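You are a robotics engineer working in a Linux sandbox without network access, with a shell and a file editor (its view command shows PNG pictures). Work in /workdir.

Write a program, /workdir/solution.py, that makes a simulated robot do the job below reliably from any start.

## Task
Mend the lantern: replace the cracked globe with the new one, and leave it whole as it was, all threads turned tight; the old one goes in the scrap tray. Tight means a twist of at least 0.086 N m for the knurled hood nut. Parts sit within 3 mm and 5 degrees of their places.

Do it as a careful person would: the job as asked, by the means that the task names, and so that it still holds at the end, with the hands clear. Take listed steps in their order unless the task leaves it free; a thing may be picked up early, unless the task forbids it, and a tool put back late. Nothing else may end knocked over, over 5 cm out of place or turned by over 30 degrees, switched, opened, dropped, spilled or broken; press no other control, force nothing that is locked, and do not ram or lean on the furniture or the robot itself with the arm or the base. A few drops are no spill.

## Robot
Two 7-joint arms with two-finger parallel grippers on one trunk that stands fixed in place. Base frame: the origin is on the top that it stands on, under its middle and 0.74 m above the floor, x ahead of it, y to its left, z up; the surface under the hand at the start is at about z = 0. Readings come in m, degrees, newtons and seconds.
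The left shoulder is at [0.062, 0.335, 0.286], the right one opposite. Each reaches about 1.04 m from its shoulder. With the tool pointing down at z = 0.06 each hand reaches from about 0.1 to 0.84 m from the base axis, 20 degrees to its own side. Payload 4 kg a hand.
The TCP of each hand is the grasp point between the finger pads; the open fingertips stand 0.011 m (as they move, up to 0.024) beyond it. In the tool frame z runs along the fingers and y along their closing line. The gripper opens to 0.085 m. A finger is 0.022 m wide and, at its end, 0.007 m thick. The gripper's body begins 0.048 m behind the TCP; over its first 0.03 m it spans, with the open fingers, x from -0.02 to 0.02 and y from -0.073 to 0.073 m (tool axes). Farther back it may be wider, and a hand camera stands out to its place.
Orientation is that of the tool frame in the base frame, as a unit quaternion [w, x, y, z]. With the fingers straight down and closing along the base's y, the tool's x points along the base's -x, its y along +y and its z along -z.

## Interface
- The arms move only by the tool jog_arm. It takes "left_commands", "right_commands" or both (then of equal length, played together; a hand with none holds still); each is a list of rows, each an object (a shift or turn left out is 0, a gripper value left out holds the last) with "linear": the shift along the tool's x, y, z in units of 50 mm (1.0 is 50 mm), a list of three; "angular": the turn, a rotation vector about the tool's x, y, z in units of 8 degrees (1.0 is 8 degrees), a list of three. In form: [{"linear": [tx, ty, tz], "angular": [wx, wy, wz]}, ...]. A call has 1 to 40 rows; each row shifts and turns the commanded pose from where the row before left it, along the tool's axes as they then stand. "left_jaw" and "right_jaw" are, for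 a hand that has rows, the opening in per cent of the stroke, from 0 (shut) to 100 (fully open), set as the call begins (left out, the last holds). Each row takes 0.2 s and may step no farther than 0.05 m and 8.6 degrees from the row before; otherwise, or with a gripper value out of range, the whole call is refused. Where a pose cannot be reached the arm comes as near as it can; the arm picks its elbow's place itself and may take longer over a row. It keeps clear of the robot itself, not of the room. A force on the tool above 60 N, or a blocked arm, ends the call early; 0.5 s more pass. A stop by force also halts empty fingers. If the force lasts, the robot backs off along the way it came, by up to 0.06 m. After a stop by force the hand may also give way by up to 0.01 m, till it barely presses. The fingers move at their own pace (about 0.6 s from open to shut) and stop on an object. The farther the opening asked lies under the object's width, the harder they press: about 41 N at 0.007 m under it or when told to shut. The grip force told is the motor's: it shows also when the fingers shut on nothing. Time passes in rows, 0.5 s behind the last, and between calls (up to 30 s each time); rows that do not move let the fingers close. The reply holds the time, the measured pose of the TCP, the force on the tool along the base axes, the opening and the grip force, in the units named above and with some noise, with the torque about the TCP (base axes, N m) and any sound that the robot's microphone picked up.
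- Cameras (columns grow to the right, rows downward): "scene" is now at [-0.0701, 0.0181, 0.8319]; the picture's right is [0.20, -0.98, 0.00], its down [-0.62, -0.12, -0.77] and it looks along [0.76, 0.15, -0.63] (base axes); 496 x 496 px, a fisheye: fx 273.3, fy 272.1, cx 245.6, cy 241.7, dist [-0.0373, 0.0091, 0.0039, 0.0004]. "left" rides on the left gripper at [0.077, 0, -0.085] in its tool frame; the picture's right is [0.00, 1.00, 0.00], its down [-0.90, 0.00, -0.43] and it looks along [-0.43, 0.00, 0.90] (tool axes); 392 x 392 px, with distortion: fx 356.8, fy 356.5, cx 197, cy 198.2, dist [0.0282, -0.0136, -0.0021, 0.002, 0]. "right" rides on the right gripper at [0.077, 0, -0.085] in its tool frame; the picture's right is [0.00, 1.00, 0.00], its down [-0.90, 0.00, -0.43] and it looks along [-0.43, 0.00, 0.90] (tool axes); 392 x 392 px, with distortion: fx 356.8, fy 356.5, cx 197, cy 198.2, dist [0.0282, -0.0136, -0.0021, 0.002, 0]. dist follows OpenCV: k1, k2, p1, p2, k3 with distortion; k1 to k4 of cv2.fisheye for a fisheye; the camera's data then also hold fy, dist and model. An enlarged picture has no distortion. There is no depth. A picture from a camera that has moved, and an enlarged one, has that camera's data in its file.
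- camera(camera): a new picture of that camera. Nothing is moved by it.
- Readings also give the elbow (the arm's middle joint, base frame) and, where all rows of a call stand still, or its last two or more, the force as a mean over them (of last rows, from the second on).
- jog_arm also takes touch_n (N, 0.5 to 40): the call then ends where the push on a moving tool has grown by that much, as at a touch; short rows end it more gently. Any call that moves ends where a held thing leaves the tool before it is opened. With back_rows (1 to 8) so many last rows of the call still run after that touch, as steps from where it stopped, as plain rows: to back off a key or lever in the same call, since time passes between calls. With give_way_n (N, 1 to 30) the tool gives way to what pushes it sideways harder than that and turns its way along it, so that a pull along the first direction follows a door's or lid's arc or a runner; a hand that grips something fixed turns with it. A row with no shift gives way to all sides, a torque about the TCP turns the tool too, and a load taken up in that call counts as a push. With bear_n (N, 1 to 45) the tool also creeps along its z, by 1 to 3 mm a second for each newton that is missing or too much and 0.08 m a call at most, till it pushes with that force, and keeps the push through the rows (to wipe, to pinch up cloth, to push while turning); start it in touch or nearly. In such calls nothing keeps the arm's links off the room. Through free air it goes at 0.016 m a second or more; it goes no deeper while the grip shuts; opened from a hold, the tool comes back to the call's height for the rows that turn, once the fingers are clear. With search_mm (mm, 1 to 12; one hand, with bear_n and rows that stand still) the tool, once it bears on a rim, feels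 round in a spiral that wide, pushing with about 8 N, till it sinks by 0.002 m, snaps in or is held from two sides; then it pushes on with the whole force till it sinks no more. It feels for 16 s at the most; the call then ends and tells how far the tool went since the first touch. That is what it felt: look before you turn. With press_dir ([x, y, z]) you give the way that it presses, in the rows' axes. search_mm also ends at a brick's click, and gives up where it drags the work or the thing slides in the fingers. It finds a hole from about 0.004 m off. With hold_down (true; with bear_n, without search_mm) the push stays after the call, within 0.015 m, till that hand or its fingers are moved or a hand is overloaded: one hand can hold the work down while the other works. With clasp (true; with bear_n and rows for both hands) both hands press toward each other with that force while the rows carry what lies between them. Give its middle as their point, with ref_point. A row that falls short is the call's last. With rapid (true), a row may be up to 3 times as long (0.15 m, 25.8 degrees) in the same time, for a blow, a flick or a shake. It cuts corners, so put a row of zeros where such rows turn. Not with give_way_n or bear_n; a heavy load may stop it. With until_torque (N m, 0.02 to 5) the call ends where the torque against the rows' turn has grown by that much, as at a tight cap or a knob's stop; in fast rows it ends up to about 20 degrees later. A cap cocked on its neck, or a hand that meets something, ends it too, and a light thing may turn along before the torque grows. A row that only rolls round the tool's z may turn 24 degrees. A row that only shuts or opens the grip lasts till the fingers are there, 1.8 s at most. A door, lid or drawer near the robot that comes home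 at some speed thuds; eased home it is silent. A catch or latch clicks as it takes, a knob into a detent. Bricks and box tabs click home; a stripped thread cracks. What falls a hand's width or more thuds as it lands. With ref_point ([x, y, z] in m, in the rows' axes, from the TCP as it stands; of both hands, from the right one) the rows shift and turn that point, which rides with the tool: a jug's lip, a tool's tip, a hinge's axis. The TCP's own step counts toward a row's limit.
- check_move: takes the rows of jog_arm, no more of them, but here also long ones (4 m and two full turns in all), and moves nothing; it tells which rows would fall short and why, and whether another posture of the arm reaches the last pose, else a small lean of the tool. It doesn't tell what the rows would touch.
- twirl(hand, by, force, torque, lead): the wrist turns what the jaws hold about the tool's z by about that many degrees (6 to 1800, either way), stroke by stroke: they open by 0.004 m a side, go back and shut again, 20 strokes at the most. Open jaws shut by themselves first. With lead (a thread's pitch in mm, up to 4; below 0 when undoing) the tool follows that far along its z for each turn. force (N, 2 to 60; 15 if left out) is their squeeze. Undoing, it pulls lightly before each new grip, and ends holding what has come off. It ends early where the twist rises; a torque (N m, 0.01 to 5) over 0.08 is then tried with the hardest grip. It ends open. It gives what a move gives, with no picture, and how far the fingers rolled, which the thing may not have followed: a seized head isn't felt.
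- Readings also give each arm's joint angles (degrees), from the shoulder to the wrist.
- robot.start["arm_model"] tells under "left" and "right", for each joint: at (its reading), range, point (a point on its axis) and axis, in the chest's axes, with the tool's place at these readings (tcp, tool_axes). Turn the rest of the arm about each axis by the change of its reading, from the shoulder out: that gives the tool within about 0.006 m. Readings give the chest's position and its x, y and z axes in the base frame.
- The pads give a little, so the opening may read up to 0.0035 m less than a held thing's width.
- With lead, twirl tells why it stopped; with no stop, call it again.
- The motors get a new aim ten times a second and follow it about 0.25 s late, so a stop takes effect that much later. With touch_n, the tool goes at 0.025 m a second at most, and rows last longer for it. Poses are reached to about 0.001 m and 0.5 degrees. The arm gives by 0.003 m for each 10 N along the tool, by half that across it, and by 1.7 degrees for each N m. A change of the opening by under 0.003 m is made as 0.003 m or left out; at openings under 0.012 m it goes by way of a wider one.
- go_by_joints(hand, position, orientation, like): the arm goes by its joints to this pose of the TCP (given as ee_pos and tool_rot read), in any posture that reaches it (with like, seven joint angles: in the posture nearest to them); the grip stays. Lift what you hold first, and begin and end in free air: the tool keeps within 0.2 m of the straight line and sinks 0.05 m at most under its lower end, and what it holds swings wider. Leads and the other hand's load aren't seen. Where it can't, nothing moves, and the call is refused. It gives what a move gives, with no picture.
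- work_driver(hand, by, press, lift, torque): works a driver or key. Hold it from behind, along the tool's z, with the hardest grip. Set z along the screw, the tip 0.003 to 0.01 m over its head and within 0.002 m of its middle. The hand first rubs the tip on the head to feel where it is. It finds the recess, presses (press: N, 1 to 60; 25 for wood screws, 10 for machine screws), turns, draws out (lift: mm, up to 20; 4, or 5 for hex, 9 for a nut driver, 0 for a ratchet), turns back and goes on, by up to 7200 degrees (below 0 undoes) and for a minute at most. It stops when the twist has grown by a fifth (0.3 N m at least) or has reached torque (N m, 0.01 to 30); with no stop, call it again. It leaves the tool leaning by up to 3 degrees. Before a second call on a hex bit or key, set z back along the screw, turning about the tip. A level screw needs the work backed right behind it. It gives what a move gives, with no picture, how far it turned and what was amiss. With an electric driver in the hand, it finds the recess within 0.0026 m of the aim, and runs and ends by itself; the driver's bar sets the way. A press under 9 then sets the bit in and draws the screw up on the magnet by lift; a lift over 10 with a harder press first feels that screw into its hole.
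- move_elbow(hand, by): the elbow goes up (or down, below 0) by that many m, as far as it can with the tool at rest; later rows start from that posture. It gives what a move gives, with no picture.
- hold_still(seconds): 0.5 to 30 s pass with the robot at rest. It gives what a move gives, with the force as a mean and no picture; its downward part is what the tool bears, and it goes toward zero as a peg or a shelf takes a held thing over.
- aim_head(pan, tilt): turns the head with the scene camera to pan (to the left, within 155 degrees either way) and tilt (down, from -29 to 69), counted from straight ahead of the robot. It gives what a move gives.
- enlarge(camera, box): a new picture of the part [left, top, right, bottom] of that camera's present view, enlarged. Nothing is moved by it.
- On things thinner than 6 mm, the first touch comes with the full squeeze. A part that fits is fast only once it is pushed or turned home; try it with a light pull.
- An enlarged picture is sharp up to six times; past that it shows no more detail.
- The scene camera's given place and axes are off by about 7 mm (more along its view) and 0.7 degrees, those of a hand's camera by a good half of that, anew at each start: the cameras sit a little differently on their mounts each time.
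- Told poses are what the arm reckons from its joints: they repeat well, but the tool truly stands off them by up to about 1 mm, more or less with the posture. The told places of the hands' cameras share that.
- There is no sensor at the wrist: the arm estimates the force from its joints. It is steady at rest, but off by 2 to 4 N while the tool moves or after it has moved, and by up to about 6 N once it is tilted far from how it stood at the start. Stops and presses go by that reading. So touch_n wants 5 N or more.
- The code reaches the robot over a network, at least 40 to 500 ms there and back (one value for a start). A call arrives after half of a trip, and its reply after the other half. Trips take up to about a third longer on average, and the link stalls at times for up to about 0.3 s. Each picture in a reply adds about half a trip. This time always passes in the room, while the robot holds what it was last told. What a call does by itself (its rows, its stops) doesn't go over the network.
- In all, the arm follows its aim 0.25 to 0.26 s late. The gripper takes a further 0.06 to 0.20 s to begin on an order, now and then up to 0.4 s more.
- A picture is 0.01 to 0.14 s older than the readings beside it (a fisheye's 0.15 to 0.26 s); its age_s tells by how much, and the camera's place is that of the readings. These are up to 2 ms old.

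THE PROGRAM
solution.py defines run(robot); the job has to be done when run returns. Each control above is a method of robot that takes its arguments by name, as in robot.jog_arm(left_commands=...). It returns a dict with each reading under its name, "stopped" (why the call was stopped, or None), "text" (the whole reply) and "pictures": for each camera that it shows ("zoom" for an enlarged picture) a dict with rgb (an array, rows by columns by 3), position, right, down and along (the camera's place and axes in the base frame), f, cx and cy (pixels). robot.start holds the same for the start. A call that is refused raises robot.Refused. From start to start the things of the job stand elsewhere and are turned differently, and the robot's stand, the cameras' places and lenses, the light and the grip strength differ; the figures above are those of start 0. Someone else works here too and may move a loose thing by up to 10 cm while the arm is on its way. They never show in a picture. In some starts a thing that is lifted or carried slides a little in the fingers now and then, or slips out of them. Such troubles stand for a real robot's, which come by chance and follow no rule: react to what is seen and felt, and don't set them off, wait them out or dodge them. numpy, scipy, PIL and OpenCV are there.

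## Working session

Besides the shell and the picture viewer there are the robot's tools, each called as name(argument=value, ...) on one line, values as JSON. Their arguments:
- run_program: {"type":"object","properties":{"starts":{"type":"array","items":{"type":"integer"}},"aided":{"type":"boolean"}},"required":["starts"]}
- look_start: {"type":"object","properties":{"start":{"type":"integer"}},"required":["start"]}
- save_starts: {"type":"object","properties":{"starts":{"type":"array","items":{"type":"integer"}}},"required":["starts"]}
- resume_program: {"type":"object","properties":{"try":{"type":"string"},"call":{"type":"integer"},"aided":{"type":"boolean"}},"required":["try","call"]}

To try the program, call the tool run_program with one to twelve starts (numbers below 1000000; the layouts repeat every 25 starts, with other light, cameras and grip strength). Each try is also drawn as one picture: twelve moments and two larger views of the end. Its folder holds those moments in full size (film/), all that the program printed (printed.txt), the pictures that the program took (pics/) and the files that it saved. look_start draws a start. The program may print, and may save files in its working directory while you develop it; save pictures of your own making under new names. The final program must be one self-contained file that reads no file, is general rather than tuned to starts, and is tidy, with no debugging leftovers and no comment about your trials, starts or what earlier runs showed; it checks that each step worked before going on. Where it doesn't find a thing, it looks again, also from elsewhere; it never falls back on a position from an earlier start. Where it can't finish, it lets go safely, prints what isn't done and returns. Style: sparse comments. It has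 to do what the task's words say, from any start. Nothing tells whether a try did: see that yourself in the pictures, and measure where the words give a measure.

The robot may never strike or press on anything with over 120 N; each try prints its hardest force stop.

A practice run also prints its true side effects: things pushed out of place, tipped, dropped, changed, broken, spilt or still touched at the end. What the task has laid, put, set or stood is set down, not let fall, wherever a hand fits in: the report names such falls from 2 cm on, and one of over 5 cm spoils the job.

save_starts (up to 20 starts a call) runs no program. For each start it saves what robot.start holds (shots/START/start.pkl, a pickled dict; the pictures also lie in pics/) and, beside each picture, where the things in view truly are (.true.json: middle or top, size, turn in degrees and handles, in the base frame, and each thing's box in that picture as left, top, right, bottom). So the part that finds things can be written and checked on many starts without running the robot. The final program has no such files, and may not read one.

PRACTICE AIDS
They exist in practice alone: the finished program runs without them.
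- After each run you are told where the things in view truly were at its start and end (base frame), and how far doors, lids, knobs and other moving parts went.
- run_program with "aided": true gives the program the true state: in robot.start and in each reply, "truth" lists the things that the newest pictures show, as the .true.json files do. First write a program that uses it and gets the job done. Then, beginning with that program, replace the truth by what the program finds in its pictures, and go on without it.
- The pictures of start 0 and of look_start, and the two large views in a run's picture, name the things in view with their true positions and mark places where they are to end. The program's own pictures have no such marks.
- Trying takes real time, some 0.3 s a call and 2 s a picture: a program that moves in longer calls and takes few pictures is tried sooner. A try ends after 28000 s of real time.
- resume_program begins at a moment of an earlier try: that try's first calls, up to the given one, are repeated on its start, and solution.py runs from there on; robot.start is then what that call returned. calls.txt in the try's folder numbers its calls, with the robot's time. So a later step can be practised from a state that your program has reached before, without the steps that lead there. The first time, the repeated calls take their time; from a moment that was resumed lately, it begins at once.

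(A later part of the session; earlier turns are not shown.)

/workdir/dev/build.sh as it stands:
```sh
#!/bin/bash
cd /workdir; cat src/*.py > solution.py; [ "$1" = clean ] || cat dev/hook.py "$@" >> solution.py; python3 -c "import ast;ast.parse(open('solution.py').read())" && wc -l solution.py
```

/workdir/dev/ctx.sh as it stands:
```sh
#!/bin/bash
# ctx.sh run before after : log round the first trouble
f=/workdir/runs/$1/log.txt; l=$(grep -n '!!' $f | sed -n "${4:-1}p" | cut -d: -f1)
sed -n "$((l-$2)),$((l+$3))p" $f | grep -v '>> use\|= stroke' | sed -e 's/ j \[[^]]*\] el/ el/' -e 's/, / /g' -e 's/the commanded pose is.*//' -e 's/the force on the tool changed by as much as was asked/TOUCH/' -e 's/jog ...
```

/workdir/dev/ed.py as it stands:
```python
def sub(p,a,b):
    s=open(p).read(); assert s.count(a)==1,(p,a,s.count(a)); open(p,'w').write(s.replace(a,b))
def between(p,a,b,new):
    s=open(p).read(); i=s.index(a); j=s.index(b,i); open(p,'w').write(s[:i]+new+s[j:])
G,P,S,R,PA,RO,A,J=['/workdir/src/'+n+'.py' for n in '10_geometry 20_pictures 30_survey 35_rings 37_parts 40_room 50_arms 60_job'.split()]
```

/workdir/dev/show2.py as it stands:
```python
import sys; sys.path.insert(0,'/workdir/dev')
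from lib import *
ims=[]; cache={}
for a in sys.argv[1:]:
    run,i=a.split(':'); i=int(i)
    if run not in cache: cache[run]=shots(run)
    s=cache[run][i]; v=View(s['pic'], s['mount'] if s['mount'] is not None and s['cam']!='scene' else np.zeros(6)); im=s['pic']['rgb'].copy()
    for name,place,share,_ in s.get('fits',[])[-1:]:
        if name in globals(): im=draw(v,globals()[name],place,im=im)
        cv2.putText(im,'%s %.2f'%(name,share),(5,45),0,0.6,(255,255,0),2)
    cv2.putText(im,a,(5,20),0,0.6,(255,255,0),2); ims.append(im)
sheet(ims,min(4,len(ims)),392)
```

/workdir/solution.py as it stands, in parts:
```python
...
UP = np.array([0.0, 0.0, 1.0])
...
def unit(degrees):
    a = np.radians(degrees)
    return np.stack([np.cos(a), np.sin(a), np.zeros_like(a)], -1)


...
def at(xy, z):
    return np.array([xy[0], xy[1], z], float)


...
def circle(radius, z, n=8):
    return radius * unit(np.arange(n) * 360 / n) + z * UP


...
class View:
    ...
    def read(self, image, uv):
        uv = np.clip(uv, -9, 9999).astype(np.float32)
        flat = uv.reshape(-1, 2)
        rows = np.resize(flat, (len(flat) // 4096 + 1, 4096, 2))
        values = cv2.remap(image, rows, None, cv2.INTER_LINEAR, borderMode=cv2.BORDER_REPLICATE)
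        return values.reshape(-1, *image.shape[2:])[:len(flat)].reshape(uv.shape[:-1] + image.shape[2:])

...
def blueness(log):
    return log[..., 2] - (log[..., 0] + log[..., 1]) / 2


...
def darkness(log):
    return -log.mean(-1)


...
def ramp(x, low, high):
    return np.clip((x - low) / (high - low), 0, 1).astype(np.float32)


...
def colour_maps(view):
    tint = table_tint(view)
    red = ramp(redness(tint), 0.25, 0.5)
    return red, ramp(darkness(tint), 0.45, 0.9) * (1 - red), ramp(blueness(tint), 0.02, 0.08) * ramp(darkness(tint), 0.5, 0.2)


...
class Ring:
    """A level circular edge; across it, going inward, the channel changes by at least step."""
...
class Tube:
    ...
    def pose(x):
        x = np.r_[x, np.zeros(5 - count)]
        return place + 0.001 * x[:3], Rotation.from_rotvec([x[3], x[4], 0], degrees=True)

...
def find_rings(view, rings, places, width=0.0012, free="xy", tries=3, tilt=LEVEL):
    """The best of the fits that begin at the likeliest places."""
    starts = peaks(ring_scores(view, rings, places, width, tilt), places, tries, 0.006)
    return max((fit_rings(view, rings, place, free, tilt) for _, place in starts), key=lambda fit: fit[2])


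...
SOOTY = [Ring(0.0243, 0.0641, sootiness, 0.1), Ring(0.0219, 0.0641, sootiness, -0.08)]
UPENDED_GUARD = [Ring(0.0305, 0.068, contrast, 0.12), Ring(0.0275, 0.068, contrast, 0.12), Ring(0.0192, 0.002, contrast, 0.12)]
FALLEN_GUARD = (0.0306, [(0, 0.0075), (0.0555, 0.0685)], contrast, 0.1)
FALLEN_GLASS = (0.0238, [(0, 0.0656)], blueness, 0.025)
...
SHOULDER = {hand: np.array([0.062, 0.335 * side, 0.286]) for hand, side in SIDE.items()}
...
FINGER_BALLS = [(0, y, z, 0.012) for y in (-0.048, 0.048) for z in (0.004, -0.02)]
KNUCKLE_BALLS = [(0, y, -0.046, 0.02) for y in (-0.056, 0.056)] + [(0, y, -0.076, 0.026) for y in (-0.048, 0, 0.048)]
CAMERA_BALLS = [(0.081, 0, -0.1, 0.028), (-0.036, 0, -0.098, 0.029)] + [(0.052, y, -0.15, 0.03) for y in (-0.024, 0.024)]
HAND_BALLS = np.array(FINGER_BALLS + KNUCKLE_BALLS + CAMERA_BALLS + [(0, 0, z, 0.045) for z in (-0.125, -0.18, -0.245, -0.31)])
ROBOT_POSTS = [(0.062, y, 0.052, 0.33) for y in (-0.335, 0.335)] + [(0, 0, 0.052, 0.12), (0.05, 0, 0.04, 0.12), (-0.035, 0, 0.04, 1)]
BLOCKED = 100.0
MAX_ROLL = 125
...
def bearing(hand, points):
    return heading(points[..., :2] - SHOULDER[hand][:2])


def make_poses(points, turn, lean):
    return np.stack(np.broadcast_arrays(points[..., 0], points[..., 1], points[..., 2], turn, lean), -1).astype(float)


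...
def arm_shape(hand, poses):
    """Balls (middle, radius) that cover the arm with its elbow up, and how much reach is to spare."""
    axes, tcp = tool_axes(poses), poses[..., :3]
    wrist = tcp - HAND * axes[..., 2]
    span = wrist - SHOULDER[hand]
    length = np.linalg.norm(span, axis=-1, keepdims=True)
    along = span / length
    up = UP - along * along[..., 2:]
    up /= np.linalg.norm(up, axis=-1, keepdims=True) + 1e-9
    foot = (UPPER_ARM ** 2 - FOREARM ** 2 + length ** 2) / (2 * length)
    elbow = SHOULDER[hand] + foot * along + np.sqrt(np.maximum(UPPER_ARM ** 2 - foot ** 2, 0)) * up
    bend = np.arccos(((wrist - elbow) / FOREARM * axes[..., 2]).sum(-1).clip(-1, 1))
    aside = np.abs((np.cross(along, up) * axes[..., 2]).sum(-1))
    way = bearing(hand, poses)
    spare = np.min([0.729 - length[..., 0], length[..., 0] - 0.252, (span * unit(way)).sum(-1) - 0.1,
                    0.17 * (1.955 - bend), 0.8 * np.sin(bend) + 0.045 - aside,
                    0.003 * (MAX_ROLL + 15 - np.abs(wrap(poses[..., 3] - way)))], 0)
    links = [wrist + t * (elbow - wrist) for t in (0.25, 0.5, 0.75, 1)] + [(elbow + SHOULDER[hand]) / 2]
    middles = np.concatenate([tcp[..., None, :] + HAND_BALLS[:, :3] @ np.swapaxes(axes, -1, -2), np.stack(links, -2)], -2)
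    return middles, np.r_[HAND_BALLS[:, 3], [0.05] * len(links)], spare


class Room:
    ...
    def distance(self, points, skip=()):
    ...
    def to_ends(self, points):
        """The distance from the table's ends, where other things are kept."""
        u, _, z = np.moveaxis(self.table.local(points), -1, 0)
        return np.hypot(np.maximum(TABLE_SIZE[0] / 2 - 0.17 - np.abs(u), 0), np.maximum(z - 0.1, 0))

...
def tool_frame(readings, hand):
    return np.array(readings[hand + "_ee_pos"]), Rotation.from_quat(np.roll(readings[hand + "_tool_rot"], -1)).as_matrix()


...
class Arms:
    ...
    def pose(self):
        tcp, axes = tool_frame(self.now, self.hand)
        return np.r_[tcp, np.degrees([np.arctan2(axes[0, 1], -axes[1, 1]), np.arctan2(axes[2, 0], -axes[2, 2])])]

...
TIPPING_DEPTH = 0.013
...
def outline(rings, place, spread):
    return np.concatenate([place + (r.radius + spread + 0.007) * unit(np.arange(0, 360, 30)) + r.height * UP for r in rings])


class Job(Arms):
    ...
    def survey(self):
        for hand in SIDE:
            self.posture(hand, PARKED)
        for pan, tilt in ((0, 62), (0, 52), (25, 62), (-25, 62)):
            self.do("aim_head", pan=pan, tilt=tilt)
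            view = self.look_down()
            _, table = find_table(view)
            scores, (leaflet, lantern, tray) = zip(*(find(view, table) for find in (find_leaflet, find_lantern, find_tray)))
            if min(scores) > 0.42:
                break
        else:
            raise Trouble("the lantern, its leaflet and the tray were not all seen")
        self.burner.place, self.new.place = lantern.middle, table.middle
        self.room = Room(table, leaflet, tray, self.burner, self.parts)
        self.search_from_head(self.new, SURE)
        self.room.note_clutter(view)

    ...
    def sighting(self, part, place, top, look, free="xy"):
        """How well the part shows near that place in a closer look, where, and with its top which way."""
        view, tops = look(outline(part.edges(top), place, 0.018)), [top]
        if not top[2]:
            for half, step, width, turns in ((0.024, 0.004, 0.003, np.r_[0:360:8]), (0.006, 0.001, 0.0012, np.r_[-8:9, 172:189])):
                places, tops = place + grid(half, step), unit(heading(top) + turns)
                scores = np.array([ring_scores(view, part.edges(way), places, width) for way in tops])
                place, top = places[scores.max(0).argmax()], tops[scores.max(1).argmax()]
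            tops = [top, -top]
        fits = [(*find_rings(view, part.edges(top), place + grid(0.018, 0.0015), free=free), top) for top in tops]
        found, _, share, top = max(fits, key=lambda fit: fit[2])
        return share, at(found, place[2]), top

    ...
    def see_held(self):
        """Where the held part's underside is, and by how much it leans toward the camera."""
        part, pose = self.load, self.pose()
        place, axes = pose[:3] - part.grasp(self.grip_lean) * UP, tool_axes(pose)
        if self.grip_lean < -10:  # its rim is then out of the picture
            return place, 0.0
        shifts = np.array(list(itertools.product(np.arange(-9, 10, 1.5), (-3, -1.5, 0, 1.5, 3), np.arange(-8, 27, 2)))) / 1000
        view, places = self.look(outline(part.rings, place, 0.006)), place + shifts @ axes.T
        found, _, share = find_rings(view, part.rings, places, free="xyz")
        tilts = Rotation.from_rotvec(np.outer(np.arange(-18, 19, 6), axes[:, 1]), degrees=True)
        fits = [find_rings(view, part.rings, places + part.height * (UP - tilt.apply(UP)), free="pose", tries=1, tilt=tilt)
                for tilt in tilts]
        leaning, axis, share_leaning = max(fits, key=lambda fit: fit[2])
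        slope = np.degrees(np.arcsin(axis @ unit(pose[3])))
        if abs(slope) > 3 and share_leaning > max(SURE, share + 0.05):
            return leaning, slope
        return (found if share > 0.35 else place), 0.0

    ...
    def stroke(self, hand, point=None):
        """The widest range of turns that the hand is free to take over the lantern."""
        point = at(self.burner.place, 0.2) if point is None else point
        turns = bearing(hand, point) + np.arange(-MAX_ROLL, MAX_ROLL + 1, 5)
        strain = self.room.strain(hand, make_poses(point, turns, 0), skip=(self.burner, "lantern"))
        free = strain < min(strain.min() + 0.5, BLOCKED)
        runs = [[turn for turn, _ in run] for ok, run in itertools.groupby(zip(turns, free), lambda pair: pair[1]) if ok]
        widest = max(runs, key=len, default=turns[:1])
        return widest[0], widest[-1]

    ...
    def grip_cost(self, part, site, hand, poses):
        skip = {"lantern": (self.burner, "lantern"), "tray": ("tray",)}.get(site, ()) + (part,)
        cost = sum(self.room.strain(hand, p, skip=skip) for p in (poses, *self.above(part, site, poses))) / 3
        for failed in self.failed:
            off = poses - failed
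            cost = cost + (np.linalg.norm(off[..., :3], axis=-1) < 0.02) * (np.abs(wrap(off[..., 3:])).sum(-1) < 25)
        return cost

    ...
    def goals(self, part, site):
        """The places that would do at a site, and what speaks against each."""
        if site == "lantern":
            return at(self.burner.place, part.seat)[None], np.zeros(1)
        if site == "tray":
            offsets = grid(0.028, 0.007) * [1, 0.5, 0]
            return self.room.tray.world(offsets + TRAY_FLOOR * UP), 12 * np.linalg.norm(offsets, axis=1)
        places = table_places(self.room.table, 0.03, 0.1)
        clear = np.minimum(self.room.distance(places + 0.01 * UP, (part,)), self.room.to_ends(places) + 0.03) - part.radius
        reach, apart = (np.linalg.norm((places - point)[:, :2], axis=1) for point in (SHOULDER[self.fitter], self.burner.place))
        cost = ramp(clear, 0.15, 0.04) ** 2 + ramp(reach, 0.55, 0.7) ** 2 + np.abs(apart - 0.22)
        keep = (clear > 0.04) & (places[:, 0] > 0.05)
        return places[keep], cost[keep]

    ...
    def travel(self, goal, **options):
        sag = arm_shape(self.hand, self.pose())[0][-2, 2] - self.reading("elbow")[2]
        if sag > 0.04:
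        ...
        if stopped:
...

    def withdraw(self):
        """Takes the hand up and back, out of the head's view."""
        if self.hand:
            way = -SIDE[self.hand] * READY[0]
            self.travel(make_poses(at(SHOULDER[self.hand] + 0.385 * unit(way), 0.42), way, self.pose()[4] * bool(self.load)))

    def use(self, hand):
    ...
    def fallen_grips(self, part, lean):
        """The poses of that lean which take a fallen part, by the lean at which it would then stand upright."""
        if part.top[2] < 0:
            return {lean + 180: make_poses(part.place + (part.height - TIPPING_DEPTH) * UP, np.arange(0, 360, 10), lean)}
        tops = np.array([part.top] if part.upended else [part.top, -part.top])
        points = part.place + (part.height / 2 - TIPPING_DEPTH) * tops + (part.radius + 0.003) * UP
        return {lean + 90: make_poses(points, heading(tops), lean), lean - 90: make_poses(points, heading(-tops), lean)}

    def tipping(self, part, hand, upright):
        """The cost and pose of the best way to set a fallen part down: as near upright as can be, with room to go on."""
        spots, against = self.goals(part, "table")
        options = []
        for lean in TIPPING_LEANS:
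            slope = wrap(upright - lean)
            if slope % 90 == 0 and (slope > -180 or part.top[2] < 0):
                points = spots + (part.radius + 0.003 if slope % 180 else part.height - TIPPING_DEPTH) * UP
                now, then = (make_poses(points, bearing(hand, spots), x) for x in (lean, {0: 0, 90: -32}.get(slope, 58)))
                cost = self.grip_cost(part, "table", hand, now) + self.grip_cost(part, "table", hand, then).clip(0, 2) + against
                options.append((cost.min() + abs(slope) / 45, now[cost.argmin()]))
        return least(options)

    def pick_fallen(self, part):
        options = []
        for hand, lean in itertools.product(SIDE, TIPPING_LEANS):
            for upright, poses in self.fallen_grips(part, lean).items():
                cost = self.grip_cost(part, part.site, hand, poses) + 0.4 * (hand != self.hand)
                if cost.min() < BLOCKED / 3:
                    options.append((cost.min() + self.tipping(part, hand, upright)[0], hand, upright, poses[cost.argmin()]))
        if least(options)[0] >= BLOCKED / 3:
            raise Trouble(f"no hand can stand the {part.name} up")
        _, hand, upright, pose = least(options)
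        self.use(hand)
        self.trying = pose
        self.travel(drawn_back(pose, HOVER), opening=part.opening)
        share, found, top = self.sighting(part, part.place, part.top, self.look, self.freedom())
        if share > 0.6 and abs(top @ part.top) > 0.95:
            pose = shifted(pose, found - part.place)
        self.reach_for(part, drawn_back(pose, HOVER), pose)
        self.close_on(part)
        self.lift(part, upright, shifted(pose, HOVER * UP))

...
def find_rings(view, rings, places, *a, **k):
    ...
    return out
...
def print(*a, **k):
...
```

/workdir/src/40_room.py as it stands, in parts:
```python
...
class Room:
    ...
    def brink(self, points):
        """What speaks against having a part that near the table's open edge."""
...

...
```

```bash
cd /workdir && cat > /tmp/e.py <<'EOF'
exec(open('/workdir/dev/ed.py').read())
sub(S,'''    return red, ramp(darkness(tint), 0.45, 0.9) * (1 - red), ramp(blueness(tint), 0.02, 0.08) * ramp(darkness(tint), 0.5, 0.2)
''','''    dark = ramp(darkness(tint), 0.45, 0.9) * (1 - red)
    return red, dark, ramp(blueness(tint), 0.02, 0.08) * ramp(darkness(tint), 0.5, 0.2)
''')
sub(PA,'''Ring(0.0275, 0.068, contrast, 0.12), Ring(0.0192, 0.002''','''Ring(0.0275, 0.068, contrast, 0.12),
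                 Ring(0.0192, 0.002''')
sub(RO,'''CAMERA_BALLS = [(0.081, 0, -0.1, 0.028), (-0.036, 0, -0.098, 0.029)] + [(0.052, y, -0.15, 0.03) for y in (-0.024, 0.024)]
HAND_BALLS = np.array(FINGER_BALLS + KNUCKLE_BALLS + CAMERA_BALLS + [(0, 0, z, 0.045) for z in (-0.125, -0.18, -0.245, -0.31)])
ROBOT_POSTS = [(0.062, y, 0.052, 0.33) for y in (-0.335, 0.335)] + [(0, 0, 0.052, 0.12), (0.05, 0, 0.04, 0.12), (-0.035, 0, 0.04, 1)]
''','''CAMERA_BALLS = [(0.081, 0, -0.1, 0.028)] + [(0.052, y, -0.15, 0.03) for y in (-0.024, 0.024)]
BODY_BALLS = [(-0.036, 0, -0.098, 0.029)] + [(0, 0, z, 0.045) for z in (-0.125, -0.18, -0.245, -0.31)]
HAND_BALLS = np.array(FINGER_BALLS + KNUCKLE_BALLS + CAMERA_BALLS + BODY_BALLS)
TRUNK_POSTS = [(0, 0, 0.052, 0.12), (0.05, 0, 0.04, 0.12), (-0.035, 0, 0.04, 1)]
ROBOT_POSTS = TRUNK_POSTS + [(x, y, 0.052, 0.33) for x, y, _ in SHOULDER.values()]
''')
sub(RO,'''    middles = np.concatenate([tcp[..., None, :] + HAND_BALLS[:, :3] @ np.swapaxes(axes, -1, -2), np.stack(links, -2)], -2)
    return middles, np.r_''','''    balls = tcp[..., None, :] + HAND_BALLS[:, :3] @ np.swapaxes(axes, -1, -2)
    return np.concatenate([balls, np.stack(links, -2)], -2), np.r_''')
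sub(A,'''    return np.array(readings[hand + "_ee_pos"]), Rotation.from_quat(np.roll(readings[hand + "_tool_rot"], -1)).as_matrix()
''','''    turn = Rotation.from_quat(np.roll(readings[hand + "_tool_rot"], -1))
    return np.array(readings[hand + "_ee_pos"]), turn.as_matrix()
''')
sub(J,'''place + (r.radius + spread + 0.007) * unit(np.arange(0, 360, 30)) + r.height * UP for r in rings''','''place + circle(ring.radius + spread + 0.007, ring.height, 12) for ring in rings''')
sub(J,'''            scores, (leaflet, lantern, tray) = zip(*(find(view, table) for find in (find_leaflet, find_lantern, find_tray)))
''','''            finds = [find(view, table) for find in (find_leaflet, find_lantern, find_tray)]
            scores, (leaflet, lantern, tray) = zip(*finds)
''')
sub(J,'''            for half, step, width, turns in ((0.024, 0.004, 0.003, np.r_[0:360:8]), (0.006, 0.001, 0.0012, np.r_[-8:9, 172:189])):
''','''            coarse, fine = (0.024, 0.004, 0.003, np.r_[0:360:8]), (0.006, 0.001, 0.0012, np.r_[-8:9, 172:189])
            for half, step, width, turns in (coarse, fine):
''')
sub(J,'''        shifts = np.array(list(itertools.product(np.arange(-9, 10, 1.5), (-3, -1.5, 0, 1.5, 3), np.arange(-8, 27, 2)))) / 1000
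''','''        shifts = np.mgrid[-9:10:1.5, -3:4:1.5, -8:27:2].reshape(3, -1).T / 1000
''')
sub(J,'''        fits = [find_rings(view, part.rings, places + part.height * (UP - tilt.apply(UP)), free="pose", tries=1, tilt=tilt)
                for tilt in tilts]
''','''        fits = [find_rings(view, part.rings, places + part.height * (UP - tilt.apply(UP)),
                           free="pose", tries=1, tilt=tilt) for tilt in tilts]
''')
sub(J,'''        runs = [[turn for turn, _ in run] for ok, run in itertools.groupby(zip(turns, free), lambda pair: pair[1]) if ok]
''','''        runs = [turns[list(run)] for ok, run in itertools.groupby(range(len(turns)), lambda i: free[i]) if ok]
''')
sub(J,'''        clear = np.minimum(self.room.distance(places + 0.01 * UP, (part,)), self.room.to_ends(places) + 0.03) - part.radius
        reach, apart = (np.linalg.norm((places - point)[:, :2], axis=1) for point in (SHOULDER[self.fitter], self.burner.place))
        cost = ramp(clear, 0.15, 0.04) ** 2 + ramp(reach, 0.55, 0.7) ** 2 + np.abs(apart - 0.22) + self.room.brink(places)
''','''        nearest = np.minimum(self.room.distance(places + 0.01 * UP, (part,)), self.room.to_ends(places) + 0.03)
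        clear = nearest - part.radius
        reach = np.linalg.norm(places - at(SHOULDER[self.fitter], 0), axis=1)
        errand = np.abs(np.linalg.norm(places - self.burner.place, axis=1) - 0.22)
        cost = ramp(clear, 0.15, 0.04) ** 2 + ramp(reach, 0.55, 0.7) ** 2 + errand + self.room.brink(places)
''')
sub(J,'''            self.travel(make_poses(at(SHOULDER[self.hand] + 0.385 * unit(way), 0.42), way, self.pose()[4] * bool(self.load)))
''','''            point = at(SHOULDER[self.hand] + 0.385 * unit(way), 0.42)
            self.travel(make_poses(point, way, self.pose()[4] if self.load else 0))
''')
sub(J,'''            return {lean + 180: make_poses(part.place + (part.height - TIPPING_DEPTH) * UP, np.arange(0, 360, 10), lean)}
''','''            point = part.place + (part.height - TIPPING_DEPTH) * UP
            return {lean + 180: make_poses(point, np.arange(0, 360, 10), lean)}
''')
sub(J,'''"""The cost and pose of the best way to set a fallen part down: as near upright as can be, with room to go on."""''','''"""The cost and pose of setting a fallen part down as near upright as can be, with room to go on."""''')
sub(J,'''                now, then = (make_poses(points, bearing(hand, spots), x) for x in (lean, {0: 0, 90: -32}.get(slope, 58)))
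                cost = self.grip_cost(part, "table", hand, now) + self.grip_cost(part, "table", hand, then).clip(0, 2) + against
                options.append((cost.min() + abs(slope) / 45, now[cost.argmin()]))
''','''                poses = make_poses(points, bearing(hand, spots), lean)
                next_grips = make_poses(points, bearing(hand, spots), {0: 0, 90: -32}.get(slope, 58))
                now, then = (self.grip_cost(part, "table", hand, p) for p in (poses, next_grips))
                cost = now + then.clip(0, 2) + against
                options.append((cost.min() + abs(slope) / 45, poses[cost.argmin()]))
''')
sub(J,'''                    options.append((cost.min() + self.tipping(part, hand, upright)[0], hand, upright, poses[cost.argmin()]))
''','''                    total = cost.min() + self.tipping(part, hand, upright)[0]
                    options.append((total, hand, upright, poses[cost.argmin()]))
''')
EOF
python3 /tmp/e.py; awk 'length>120 {print FILENAME":"FNR": "length}' src/*.py; python3 dev/fake.py 0 6 12; dev/build.sh clean; python3 -m pyflakes solution.py 2>&1 | head; python3 -c "
import numpy as np, itertools
a=np.array(list(itertools.product(np.arange(-9, 10, 1.5), (-3, -1.5, 0, 1.5, 3), np.arange(-8, 27, 2))));b=np.mgrid[-9:10:1.5, -3:4:1.5, -8:27:2].reshape(3, -1).T;print(np.allclose(a,b))"; dev/build.sh
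```

```text
0  t 265 cpu 5 caddy 9.000 clutter 0 L[0.404 0.038] N[0.413 0.283] T[ 0.365 -0.28 ]
    nut:l0>tab[0.61, 0.25] hoo:l0>tab[0.22, 0.1] gua:l0>tab[0.52, 0.43] cra:l0>tra new:l0>lan gua:l0>lan hoo:l0>lan nut:l0>lan stroke 250
6  t 285 cpu 6 caddy 9.000 clutter 4 L[0.302 0.157] N[0.242 0.313] T[ 0.063 -0.16 ]
    nut:r0>tab[0.2, -0.01] hoo:r0>tab[0.12, 0.16] gua:r0>tab[0.31, -0.33] cra:r0>tab[0.2, -0.1] cra:r-15>tra new:r0>lan gua:r0>lan hoo:r0>lan nut:r0>lan stroke 250
12  t 288 cpu 5 caddy 9.000 clutter 2 L[0.682 0.144] N[ 0.928 -0.041] T[ 0.19  -0.015]
    nut:l0>tab[0.48, 0.03] hoo:l0>tab[0.45, 0.21] gua:l0>tab[0.27, 0.18] cra:l0>tra new:l50>tab[0.6, -0.03] new:l0>lan gua:l0>lan hoo:l0>lan nut:l0>lan stroke 250
1483 solution.py
python3.13: No module named pyflakes
True
1561 solution.py
```

run_program(starts=[576,578,579,581,582,584,586,588,590,591,592,594])

```text
start 576: the program ran to its end; ended at 783 s after 310 calls; force stops 0; side effects: none; picture: runs/033_start576/film.png
truly, at the start (base frame, m): lantern burner middle [0.239, 0.01, 0.089], turned -88.0 degrees; new globe middle [0.19, 0.368, 0.033], turned 32.0 degrees; globe guard middle [0.239, 0.01, 0.11], turned -88.0 degrees; lantern hood middle [0.239, 0.01, 0.155], turned -88.0 degrees; knurled hood nut middle [0.239, 0.01, 0.175], turned -88.0 degrees; cracked globe middle [0.239, 0.01, 0.109], turned -88.0 degrees; scrap tray top [0.26, -0.37, 0.004], turned -90.0 degrees; lantern leaflet middle [0.503, -0.171, 0.133], turned -95.0 degrees
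truly, at the end (base frame, m): lantern burner middle [0.239, 0.01, 0.089], turned -88.0 degrees; globe guard middle [0.24, 0.009, 0.11], turned -88.0 degrees; lantern hood middle [0.24, 0.009, 0.155], turned -88.0 degrees; knurled hood nut middle [0.239, 0.01, 0.175], turned -79.0 degrees; cracked globe middle [0.261, -0.37, 0.037], turned -88.0 degrees; scrap tray top [0.26, -0.37, 0.004], turned -90.0 degrees
truly, parts that move: starch caddy lid turns from 0 (shut) to 105 (open) degrees: -0 at the start, -0 to -0 on the way, -0 at the end
trying again: the hood is not between the fingers
trying again: the hood is not where it was

start 578: the program ran to its end; ended at 784 s after 277 calls; force stops 0; side effects: none; picture: runs/033_start578/film.png
truly, at the start (base frame, m): lantern burner middle [0.469, 0.013, 0.089], turned 177.0 degrees; new globe middle [0.616, 0.099, 0.033], turned -96.0 degrees; globe guard middle [0.469, 0.013, 0.11], turned 177.0 degrees; lantern hood middle [0.469, 0.013, 0.155], turned 177.0 degrees; knurled hood nut middle [0.469, 0.013, 0.175], turned 177.0 degrees; cracked globe middle [0.469, 0.013, 0.109], turned 177.0 degrees; scrap tray top [0.18, -0.01, 0.004], turned -180.0 degrees; lantern leaflet middle [0.573, -0.249, 0.133], turned 179.0 degrees
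truly, at the end (base frame, m): lantern burner middle [0.469, 0.012, 0.089], turned 176.0 degrees; new globe middle [0.469, 0.013, 0.109], turned -96.0 degrees; globe guard middle [0.468, 0.014, 0.11], turned 176.0 degrees; lantern hood middle [0.469, 0.012, 0.155], turned 177.0 degrees; knurled hood nut middle [0.469, 0.012, 0.175], turned 139.0 degrees; cracked globe middle [0.179, -0.014, 0.037], turned 177.0 degrees; scrap tray top [0.18, -0.01, 0.004], turned -180.0 degrees

start 579: the program ran to its end; ended at 692 s after 278 calls; force stops 0; side effects: none; picture: runs/033_start579/film.png
truly, at the start (base frame, m): lantern burner middle [0.308, 0.053, 0.089], turned -145.0 degrees; new globe middle [0.313, 0.228, 0.033], turned 92.0 degrees; globe guard middle [0.308, 0.053, 0.11], turned -145.0 degrees; lantern hood middle [0.308, 0.053, 0.155], turned -145.0 degrees; knurled hood nut middle [0.308, 0.053, 0.175], turned -145.0 degrees; cracked globe middle [0.308, 0.053, 0.109], turned -145.0 degrees; scrap tray top [0.36, -0.27, 0.004], turned -90.0 degrees; lantern leaflet middle [0.593, -0.116, 0.133], turned -108.0 degrees
truly, at the end (base frame, m): lantern burner middle [0.307, 0.053, 0.089], turned -145.0 degrees; new globe middle [0.308, 0.054, 0.109], turned 91.0 degrees; globe guard middle [0.308, 0.054, 0.11], turned -145.0 degrees; lantern hood middle [0.307, 0.053, 0.155], turned -145.0 degrees; knurled hood nut middle [0.307, 0.053, 0.175], turned -9.0 degrees; cracked globe middle [0.365, -0.277, 0.037], turned -144.0 degrees; scrap tray top [0.36, -0.27, 0.004], turned -90.0 degrees
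truly, parts that move: starch caddy lid turns from 0 (shut) to 105 (open) degrees: -0 at the start, -0 to -0 on the way, -0 at the end

start 581: the program ran to its end; ended at 936 s after 412 calls; force stops 0; side effects: none; picture: runs/033_start581/film.png
truly, at the start (base frame, m): lantern burner middle [0.302, 0.157, 0.089], turned -121.0 degrees; new globe middle [0.242, 0.313, 0.033], turned 162.0 degrees; globe guard middle [0.302, 0.157, 0.11], turned -121.0 degrees; lantern hood middle [0.302, 0.157, 0.155], turned -121.0 degrees; knurled hood nut middle [0.302, 0.157, 0.175], turned -121.0 degrees; cracked globe middle [0.302, 0.157, 0.109], turned -121.0 degrees; scrap tray top [0.064, -0.163, 0.004], turned -135.0 degrees; lantern leaflet middle [0.509, -0.064, 0.133], turned -132.0 degrees; starch caddy lid middle [0.652, 0.498, 0.094], turned to -0.0 degrees (shut 0.0, open 105.0); starch caddy middle [0.651, 0.495, 0.045], turned 148.0 degrees
truly, at the end (base frame, m): lantern burner middle [0.301, 0.157, 0.089], turned -122.0 degrees; new globe middle [0.301, 0.157, 0.109], turned -85.0 degrees; globe guard middle [0.3, 0.157, 0.11], turned -127.0 degrees; lantern hood middle [0.302, 0.157, 0.155], turned -126.0 degrees; knurled hood nut middle [0.301, 0.157, 0.175], turned -159.0 degrees; cracked globe middle [0.073, -0.167, 0.037], turned -62.0 degrees
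truly, parts that move: starch caddy lid turns from 0 (shut) to 105 (open) degrees: -0 at the start, -0 to -0 on the way, -0 at the end
trying again: stopped in row 6 (right hand): the held thing left the tool; the commanded pose is now the measured one
trying again: the nut is not between the fingers
trying again: the nut is not where it was

start 582: the program ran to its end; ended at 519 s after 215 calls; force stops 0; side effects: none; picture: runs/033_start582/film.png
truly, at the start (base frame, m): lantern burner middle [0.558, 0.0, 0.089], turned -162.0 degrees; new globe middle [0.904, -0.097, 0.033], turned 170.0 degrees; globe guard middle [0.558, 0.0, 0.11], turned -162.0 degrees; lantern hood middle [0.558, 0.0, 0.155], turned -162.0 degrees; knurled hood nut middle [0.558, 0.0, 0.175], turned -162.0 degrees; cracked globe middle [0.558, 0.0, 0.109], turned -162.0 degrees; scrap tray top [0.18, -0.01, 0.004], turned -180.0 degrees; lantern leaflet middle [0.485, -0.243, 0.133], turned -171.0 degrees; scrap tray middle [0.18, -0.01, 0.013], turned -180.0 degrees
truly, at the end (base frame, m): lantern burner middle [0.558, 0.0, 0.089], turned -162.0 degrees; new globe middle [0.904, -0.097, 0.033], turned 170.0 degrees; globe guard middle [0.375, 0.033, 0.034], turned -162.0 degrees; lantern hood middle [0.558, 0.239, 0.014], turned -162.0 degrees; cracked globe middle [0.187, -0.011, 0.037], turned -162.0 degrees
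truly, parts that move: starch caddy lid turns from 0 (shut) to 105 (open) degrees: -0 at the start, -0 to -0 on the way, -0 at the end
trying again: the new globe is not where it was
trying again: no hand can bring the new globe to the lantern
trying again: no hand can bring the new globe to the lantern
trying again: no hand can bring the new globe to the lantern
trying again: no hand can bring the new globe to the lantern
trying again: no hand can bring the new globe to the lantern
giving up: no hand can bring the new globe to the lantern
not done: the nut is not in its place at the lantern
not done: the hood is not in its place at the lantern
not done: the guard is not in its place at the lantern
not done: the new globe is not in its place at the lantern
not done: the nut has not been turned tight

start 584: the program ran to its end; ended at 766 s after 288 calls; force stops 0; side effects: none; picture: runs/033_start584/film.png
truly, at the start (base frame, m): lantern burner middle [0.361, 0.134, 0.089], turned -108.0 degrees; new globe middle [0.305, 0.274, 0.033], turned -92.0 degrees; globe guard middle [0.361, 0.134, 0.11], turned -108.0 degrees; lantern hood middle [0.361, 0.134, 0.155], turned -108.0 degrees; knurled hood nut middle [0.361, 0.134, 0.175], turned -108.0 degrees; cracked globe middle [0.361, 0.134, 0.109], turned -108.0 degrees; scrap tray top [0.36, -0.27, 0.004], turned -90.0 degrees; lantern leaflet middle [0.599, 0.097, 0.133], turned -104.0 degrees; scrap tray middle [0.36, -0.27, 0.013], turned -90.0 degrees
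truly, at the end (base frame, m): lantern burner middle [0.361, 0.134, 0.089], turned -109.0 degrees; new globe middle [0.362, 0.134, 0.109], turned -97.0 degrees; globe guard middle [0.361, 0.134, 0.11], turned -109.0 degrees; lantern hood middle [0.362, 0.134, 0.155], turned -108.0 degrees; knurled hood nut middle [0.361, 0.134, 0.175], turned -79.0 degrees; cracked globe middle [0.362, -0.271, 0.037], turned -108.0 degrees; scrap tray top [0.36, -0.27, 0.004], turned -90.0 degrees
truly, parts that move: starch caddy lid turns from 0 (shut) to 105 (open) degrees: -0 at the start, -0 to -0 on the way, -0 at the end

start 586: the program ran to its end; ended at 820 s after 311 calls; force stops 0; side effects: none; picture: runs/033_start586/film.png
truly, at the start (base frame, m): lantern burner middle [0.233, 0.302, 0.089], turned -65.0 degrees; new globe middle [0.218, 0.013, 0.033], turned -98.0 degrees; globe guard middle [0.233, 0.302, 0.11], turned -65.0 degrees; lantern hood middle [0.233, 0.302, 0.155], turned -65.0 degrees; knurled hood nut middle [0.233, 0.302, 0.175], turned -65.0 degrees; cracked globe middle [0.233, 0.302, 0.109], turned -65.0 degrees; scrap tray top [0.31, -0.32, 0.004], turned -90.0 degrees; lantern leaflet middle [0.581, -0.037, 0.133], turned -86.0 degrees; starch caddy lid middle [0.259, 0.563, 0.094], turned to -0.0 degrees (shut 0.0, open 105.0); starch caddy middle [0.26, 0.56, 0.045], turned -167.0 degrees
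truly, at the end (base frame, m): lantern burner middle [0.233, 0.303, 0.089], turned -68.0 degrees; new globe middle [0.233, 0.303, 0.109], turned -101.0 degrees; globe guard middle [0.233, 0.303, 0.11], turned -68.0 degrees; lantern hood middle [0.232, 0.303, 0.155], turned -73.0 degrees; knurled hood nut middle [0.233, 0.303, 0.175], turned 51.0 degrees; cracked globe middle [0.306, -0.316, 0.037], turned -66.0 degrees
truly, parts that move: starch caddy lid turns from 0 (shut) to 105 (open) degrees: -0 at the start, -0 to -0 on the way, -0 at the end
trying again: the hood is not between the fingers
trying again: the hood is not where it was

start 588: the program ran to its end; ended at 708 s after 276 calls; force stops 0; side effects: none; picture: runs/033_start588/film.png
truly, at the start (base frame, m): lantern burner middle [0.222, 0.032, 0.089], turned -164.0 degrees; new globe middle [0.262, 0.358, 0.033], turned -108.0 degrees; globe guard middle [0.222, 0.032, 0.11], turned -164.0 degrees; lantern hood middle [0.222, 0.032, 0.155], turned -164.0 degrees; knurled hood nut middle [0.222, 0.032, 0.175], turned -164.0 degrees; cracked globe middle [0.222, 0.032, 0.109], turned -164.0 degrees; scrap tray top [0.31, -0.32, 0.004], turned -90.0 degrees; lantern leaflet middle [0.519, -0.091, 0.133], turned -88.0 degrees; scrap tray middle [0.31, -0.32, 0.013], turned -90.0 degrees
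truly, at the end (base frame, m): lantern burner middle [0.222, 0.032, 0.089], turned -164.0 degrees; new globe middle [0.222, 0.033, 0.109], turned -116.0 degrees; globe guard middle [0.222, 0.033, 0.11], turned -164.0 degrees; lantern hood middle [0.222, 0.032, 0.155], turned -163.0 degrees; knurled hood nut middle [0.222, 0.032, 0.175], turned 152.0 degrees; cracked globe middle [0.308, -0.327, 0.037], turned -159.0 degrees; scrap tray top [0.31, -0.32, 0.004], turned -90.0 degrees
truly, parts that move: starch caddy lid turns from 0 (shut) to 105 (open) degrees: -0 at the start, -0 to -0 on the way, -0 at the end

start 590: the program ran to its end; ended at 721 s after 282 calls; force stops 0; side effects: none; picture: runs/033_start590/film.png
truly, at the start (base frame, m): lantern burner middle [0.332, 0.287, 0.089], turned -110.0 degrees; new globe middle [0.236, 0.055, 0.033], turned 138.0 degrees; globe guard middle [0.332, 0.287, 0.11], turned -110.0 degrees; lantern hood middle [0.332, 0.287, 0.155], turned -110.0 degrees; knurled hood nut middle [0.332, 0.287, 0.175], turned -110.0 degrees; cracked globe middle [0.332, 0.287, 0.109], turned -110.0 degrees; scrap tray top [0.36, -0.27, 0.004], turned -90.0 degrees; starch caddy lid middle [0.309, 0.613, 0.094], turned to -0.0 degrees (shut 0.0, open 105.0); starch caddy middle [0.31, 0.61, 0.045], turned -167.0 degrees; lantern leaflet middle [0.656, 0.029, 0.133], turned -87.0 degrees; scrap tray middle [0.36, -0.27, 0.013], turned -90.0 degrees
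truly, at the end (base frame, m): lantern burner middle [0.332, 0.287, 0.089], turned -111.0 degrees; new globe middle [0.331, 0.287, 0.109], turned 137.0 degrees; globe guard middle [0.331, 0.287, 0.11], turned -111.0 degrees; lantern hood middle [0.332, 0.286, 0.155], turned -112.0 degrees; knurled hood nut middle [0.332, 0.287, 0.175], turned 20.0 degrees; cracked globe middle [0.362, -0.274, 0.037], turned -111.0 degrees; scrap tray top [0.36, -0.27, 0.004], turned -90.0 degrees
truly, parts that move: starch caddy lid turns from 0 (shut) to 105 (open) degrees: -0 at the start, -0 to -0 on the way, -0 at the end
trying again: stopped in row 7 (left hand): the held thing left the tool; the commanded pose is now the measured one

start 591: the program ran to its end; ended at 749 s after 264 calls; force stops 0; side effects: none; picture: runs/033_start591/film.png
truly, at the start (base frame, m): lantern burner middle [0.177, 0.166, 0.089], turned -99.0 degrees; new globe middle [0.336, 0.355, 0.033], turned -132.0 degrees; globe guard middle [0.177, 0.166, 0.11], turned -99.0 degrees; lantern hood middle [0.177, 0.166, 0.155], turned -99.0 degrees; knurled hood nut middle [0.177, 0.166, 0.175], turned -99.0 degrees; scrap tray top [0.36, -0.27, 0.004], turned -90.0 degrees; starch caddy lid middle [0.31, 0.613, 0.094], turned to -0.0 degrees (shut 0.0, open 105.0); starch caddy middle [0.31, 0.61, 0.045], turned -167.0 degrees; lantern leaflet middle [0.627, -0.126, 0.133], turned -100.0 degrees
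truly, at the end (base frame, m): lantern burner middle [0.176, 0.166, 0.089], turned -100.0 degrees; new globe middle [0.176, 0.166, 0.109], turned -133.0 degrees; globe guard middle [0.176, 0.167, 0.11], turned -100.0 degrees; lantern hood middle [0.176, 0.166, 0.155], turned -100.0 degrees; knurled hood nut middle [0.176, 0.166, 0.175], turned 24.0 degrees; cracked globe middle [0.364, -0.276, 0.037], turned -100.0 degrees; scrap tray top [0.36, -0.27, 0.004], turned -90.0 degrees
truly, parts that move: starch caddy lid turns from 0 (shut) to 105 (open) degrees: -0 at the start, -0 to -0 on the way, -0 at the end

start 592: the program ran to its end; ended at 728 s after 281 calls; force stops 0; side effects: none; picture: runs/033_start592/film.png
truly, at the start (base frame, m): lantern burner middle [0.243, 0.06, 0.089], turned -121.0 degrees; new globe middle [0.296, 0.26, 0.033], turned 60.0 degrees; globe guard middle [0.243, 0.06, 0.11], turned -121.0 degrees; lantern hood middle [0.243, 0.06, 0.155], turned -121.0 degrees; knurled hood nut middle [0.243, 0.06, 0.175], turned -121.0 degrees; cracked globe middle [0.243, 0.06, 0.109], turned -121.0 degrees; scrap tray top [0.36, -0.27, 0.004], turned -90.0 degrees; lantern leaflet middle [0.607, -0.072, 0.133], turned -73.0 degrees; scrap tray middle [0.36, -0.27, 0.013], turned -90.0 degrees
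truly, at the end (base frame, m): lantern burner middle [0.244, 0.06, 0.089], turned -122.0 degrees; new globe middle [0.244, 0.059, 0.109], turned 59.0 degrees; globe guard middle [0.243, 0.06, 0.11], turned -122.0 degrees; lantern hood middle [0.244, 0.06, 0.155], turned -122.0 degrees; knurled hood nut middle [0.244, 0.06, 0.175], turned -76.0 degrees; cracked globe middle [0.361, -0.275, 0.037], turned -121.0 degrees; scrap tray top [0.36, -0.27, 0.004], turned -90.0 degrees
truly, parts that move: starch caddy lid turns from 0 (shut) to 105 (open) degrees: -0 at the start, -0 to -0 on the way, -0 at the end

start 594: the program ran to its end; ended at 788 s after 314 calls; force stops 0; side effects: none; picture: runs/033_start594/film.png
truly, at the start (base frame, m): lantern burner middle [0.479, 0.133, 0.089], turned -147.0 degrees; new globe middle [0.804, -0.046, 0.033], turned 15.0 degrees; globe guard middle [0.479, 0.133, 0.11], turned -147.0 degrees; lantern hood middle [0.479, 0.133, 0.155], turned -147.0 degrees; knurled hood nut middle [0.479, 0.133, 0.175], turned -147.0 degrees; cracked globe middle [0.479, 0.133, 0.109], turned -147.0 degrees; scrap tray top [0.23, -0.01, 0.004], turned -180.0 degrees; lantern leaflet middle [0.373, -0.269, 0.133], turned -174.0 degrees; scrap tray middle [0.23, -0.01, 0.013], turned -180.0 degrees
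truly, at the end (base frame, m): lantern burner middle [0.479, 0.133, 0.089], turned -146.0 degrees; new globe middle [0.479, 0.133, 0.109], turned 15.0 degrees; globe guard middle [0.48, 0.134, 0.11], turned -147.0 degrees; lantern hood middle [0.48, 0.134, 0.155], turned -149.0 degrees; knurled hood nut middle [0.479, 0.133, 0.175], turned -52.0 degrees; cracked globe middle [0.233, -0.018, 0.037], turned -150.0 degrees
trying again: stopped in row 4 (left hand): the held thing left the tool; the commanded pose is now the measured one
trying again: stopped in row 4 (left hand): the held thing left the tool; the commanded pose is now the measured one
```

```bash
cd /workdir && grep -n "sighting\|CAL" runs/033_start582/log.txt | head -5 | cut -c1-200; dev/ctx.sh 033_start582 16 40 1 | cut -c1-180
```

```text
14:  = sighting (new globe, [0.8718, -0.1045, 0.0], [0.0, 0.0, 1.0], method) -> (0.35, [0.8721, -0.1043, 0.0], [0.0, 0.0, 1.0])
17:  = sighting (new globe, [0.6395, -0.0034, 0.0], [0.0, 0.0, 1.0], method) -> (0.3253, [0.6314, -0.0099, 0.0], [0.0, 0.0, 1.0])
20:  = sighting (new globe, [0.7567, -0.3365, 0.0], [0.0, 0.0, 1.0], method) -> (0.2475, [0.7561, -0.3378, 0.0], [0.0, 0.0, 1.0])
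42:   CAL ([0.557, -0.0006, 0.0], [0.3426, -1.7019, -7.3416, 0.2779, -0.6921, -0.0344], 0.0002)
49:  = sighting (new globe, [0.6026, 0.0621, 0.0], [0.0, 0.0, 1.0], method, xyz) -> (0.7007, [0.6015, 0.0622, 0.0], [0.0, 0.0, 1.0])
415.7 j3 ((left_jaw 82.94)) [.1864 -.0101 .0638] [-34.3 -.2] F [-0.7 -2.6 .3] Tz -.13 g .0704 .0 el .03 
417.5 j5  [.187 -.01 .1345] [-34.3 -.2] F [1.1 -.9 -.3] Tz -.2 g .0704 .1 el .03 
  pic 47 left
   fit SOOTY [.1865 -.0106 .004] share .98
  = see (SOOTY [.1876 -.0104 .004] .008) -> [.1865 -.0106 .004]
>> bring (new globe lantern)
  = route (new globe lantern) -> (left 0 lantern [.5567 -.0011 .076])
>> pick (new globe left 0)
423.3 j21 ((left_jaw 100.0)) [.6013 .062 .1307] [33.1 .3] F [.0 -.6 -.4] Tz -.06 g .0853 .0 el .02 
  pic 48 left
   fit GLASS [.5919 .0363 .0] share .27
  = see (GLASS [.6015 .0622 .0] .035) -> None
>> back_off ()
425.2 j3 ((left_jaw 100.0)) [.6012 .062 .1306] [33.1 .3] F [.1 -1.0 -.9] Tz -.04 g .0853 .1 el .02 
426.2 j1  [.6015 .0622 .1405] [33.1 .0] F [.2 .1 -1.0] Tz -.25 g .0853 .1 el .02 
!! trying again: the new globe is not where it was
>> bring (new globe lantern)
>> search (new globe)
432.0 j24  [.6014 .0622 .2701] [-116.8 -.0] F [.0 -2.1 -.7] Tz -.05 g .0853 .1 el .05 
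  pic 49 left
  pic 50 left
   fit GLASS [.5698 .1889 .0002] share .35
  = sighting (new globe [.564 .1772 .0] [.0 .0 1.0] method xyz) -> (0.346 [.5698 .1889 .0] [.0 .0 1.0])
  pic 51 left
   fit GLASS [.5565 .039 -.0024] share .10
  = sighting (new globe [.539 .0572 .0] [.0 .0 1.0] method xyz) -> (0.098 [.5565 .039 .0] [.0 .0 1.0])
437.3 j13  [.4104 .1717 .4193] [-25.0 .3] F [-0.4 -.2 -1.1] Tz .02 g .0853 .0 el .01 
440.3 go_by 0 ((hand left)) [.3598 .2822 .8407] [-10.0 60.1] F [.7 -1.3 .8] Tz .14 g .0853 .0 el .00 
  pic 52 scene
  pic 53 scene
  pic 54 scene
  pic 55 scene
  pic 56 scene
  pic 57 scene
  pic 58 scene
   fit GLASS [.3367 .0247 .0] share .38
  = sighting (new globe [.3364 .0222 .0] [.0 .0 1.0] method) -> (0 [.3367 .0247 .0] [.0 .0 1.0])
  pic 59 scene
   fit GLASS [.3369 .0253 .0] share .39
  = sighting (new globe [.3364 .0252 .0] [.0 .0 1.0] method) -> (0 [.3369 .0253 .0] [.0 .0 1.0])
  pic 60 scene
   fit GLASS [.5036 -.0322 .0] share .31
  = sighting (new globe [.4915 -.0265 .0] [.0 .0 1.0] method) -> (0.3137 [.5036 -.0322 .0] [.0 .0 1.0])
  = search_from_head (new globe .67) -> False
449.4 go_by 0 ((hand left)) [.4087 .1736 .4454] [-25.0 .0] F [.3 1.2 .9] Tz .09 g .0853 .0 el .00 
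453.0 j13  [.6738 .0767 .2701] [-113.0 -.4] F [-2.0 -.1 1.7] Tz -.28 g .0853 .0 el .02 
  pic 61 left
  pic 62 left
   fit GLASS [.5862 .1968 -.0038] share .32
  = sighting (new globe [.5869 .1923 .0] [.0 .0 1.0] method xyz) -> (0.3155 [.5862 .1968 .0] [.0 .0 1.0])
  pic 63 left
   fit GLASS [.57 .1795 .0026] share .29
  = sighting (new globe [.5594 .1673 .0] [.0 .0 1.0] method xyz) -> (0.2899 [.57 .1795 .0] [.0 .0 1.0])
```

```bash
cd /workdir && sed -n 1,12p runs/033_start582/log.txt | cut -c1-120; sed -n 43,52p runs/033_start582/log.txt | cut -c1-160; grep -n "sighting\|pic\|!!" runs/033_start582/log.txt | tail -32 | head -22 | cut -c1-170; python3 dev/show2.py 033_start582:0 033_start582:7 033_start582:14 033_start582:15
```

```text
8.1 go_by 0 ((hand, left)) [0.0, 0.0, 0.0] [0.0, 0.0] F [-0.2, -0.2, 0.6] Tz -0.03 g 0.0853 0.0 j [9, -10, 3, 30, -3, 10
16.4 go_by 0 ((hand, right)) [0.0, 0.0, 0.0] [0.0, 0.0] F [-0.1, -0.1, 0.5] Tz -0.03 g 0.0853 0.2 j [9, -10, 3, 30, -3, 
18.0 aim_h 0 ((pan, 0), (tilt, 62)) [0.0, 0.0, 0.0] [0.0, 0.0] F [-0.1, -0.2, 0.5] Tz -0.01 g 0.0853 0.0 j [9, -10, 3, 3
  pic 0 scene
   TRAY 0.70 [0.1792, -0.0066, 0.0] 0
  pic 1 scene
  pic 2 scene
  pic 3 scene
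  pic 4 scene
  pic 5 scene
  pic 6 scene
  pic 7 scene
>> search (new globe)
>> use (left)
51.1 jog_a 6  [0.5423, -0.0256, 0.2701] [-126.6, -0.1] F [-0.7, -0.7, 1.3] Tz -0.08 g 0.0853 0.0 j [28, 44, -22, 50, 15, 88, 82] el 0.05 
  pic 14 left
  pic 15 left
   fit GLASS [0.6015, 0.0622, -0.0079] share 0.70
  = sighting (new globe, [0.6026, 0.0621, 0.0], [0.0, 0.0, 1.0], method, xyz) -> (0.7007, [0.6015, 0.0622, 0.0], [0.0, 0.0, 1.0])
  pic 16 left
   fit GLASS [0.6037, 0.0052, 0.0051] share 0.40
  = sighting (new globe, [0.6151, 0.0021, 0.0], [0.0, 0.0, 1.0], method, xyz) -> (0.3962, [0.6037, 0.0052, 0.0], [0.0, 0.0, 1.0])
398:  = sighting (new globe, [0.6004, 0.2173, 0.0], [0.0, 0.0, 1.0], method, xyz) -> (0.284, [0.5896, 0.2219, 0.0], [0.0, 0.0, 1.0])
401:  pic 76 left
402:  pic 77 left
404:  = sighting (new globe, [0.5154, 0.2183, 0.0], [0.0, 0.0, 1.0], method, xyz) -> (0.2936, [0.5233, 0.217, 0.0], [0.0, 0.0, 1.0])
405:  pic 78 left
407:  = sighting (new globe, [0.5204, 0.2633, 0.0], [0.0, 0.0, 1.0], method, xyz) -> (0.3476, [0.5391, 0.2454, 0.0], [0.0, 0.0, 1.0])
410:  pic 79 left
411:  pic 80 left
413:  = sighting (new globe, [0.9218, -0.0562, 0.0], [0.0, 0.0, 1.0], method, xyz) -> (0.1379, [0.9301, -0.062, 0.0], [0.0, 0.0, 1.0])
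414:  pic 81 left
416:  = sighting (new globe, [0.9068, -0.0987, 0.0], [0.0, 0.0, 1.0], method, xyz) -> (0.3841, [0.9044, -0.0987, 0.0], [0.0, 0.0, 1.0])
419:  pic 82 left
420:  pic 83 left
422:  = sighting (new globe, [0.3394, -0.0132, 0.0], [0.0, 0.0, 1.0], method, xyz) -> (0.1049, [0.3402, -0.0123, 0.0], [0.0, 0.0, 1.0])
423:  pic 84 left
425:  = sighting (new globe, [0.2269, 0.0243, 0.0], [0.0, 0.0, 1.0], method, xyz) -> (0.2228, [0.2256, 0.0244, 0.0], [0.0, 0.0, 1.0])
428:  pic 85 left
429:  pic 86 left
431:  = sighting (new globe, [0.9034, -0.0961, 0.0], [0.0, 0.0, 1.0], method, xyz) -> (0.9864, [0.9047, -0.0973, 0.0], [0.0, 0.0, 1.0])
432:  pic 87 left
434:  = sighting (new globe, [0.8834, -0.1361, 0.0], [0.0, 0.0, 1.0], method, xyz) -> (0.2042, [0.8676, -0.1233, 0.0], [0.0, 0.0, 1.0])
437:!! trying again: no hand can bring the new globe to the lantern
```

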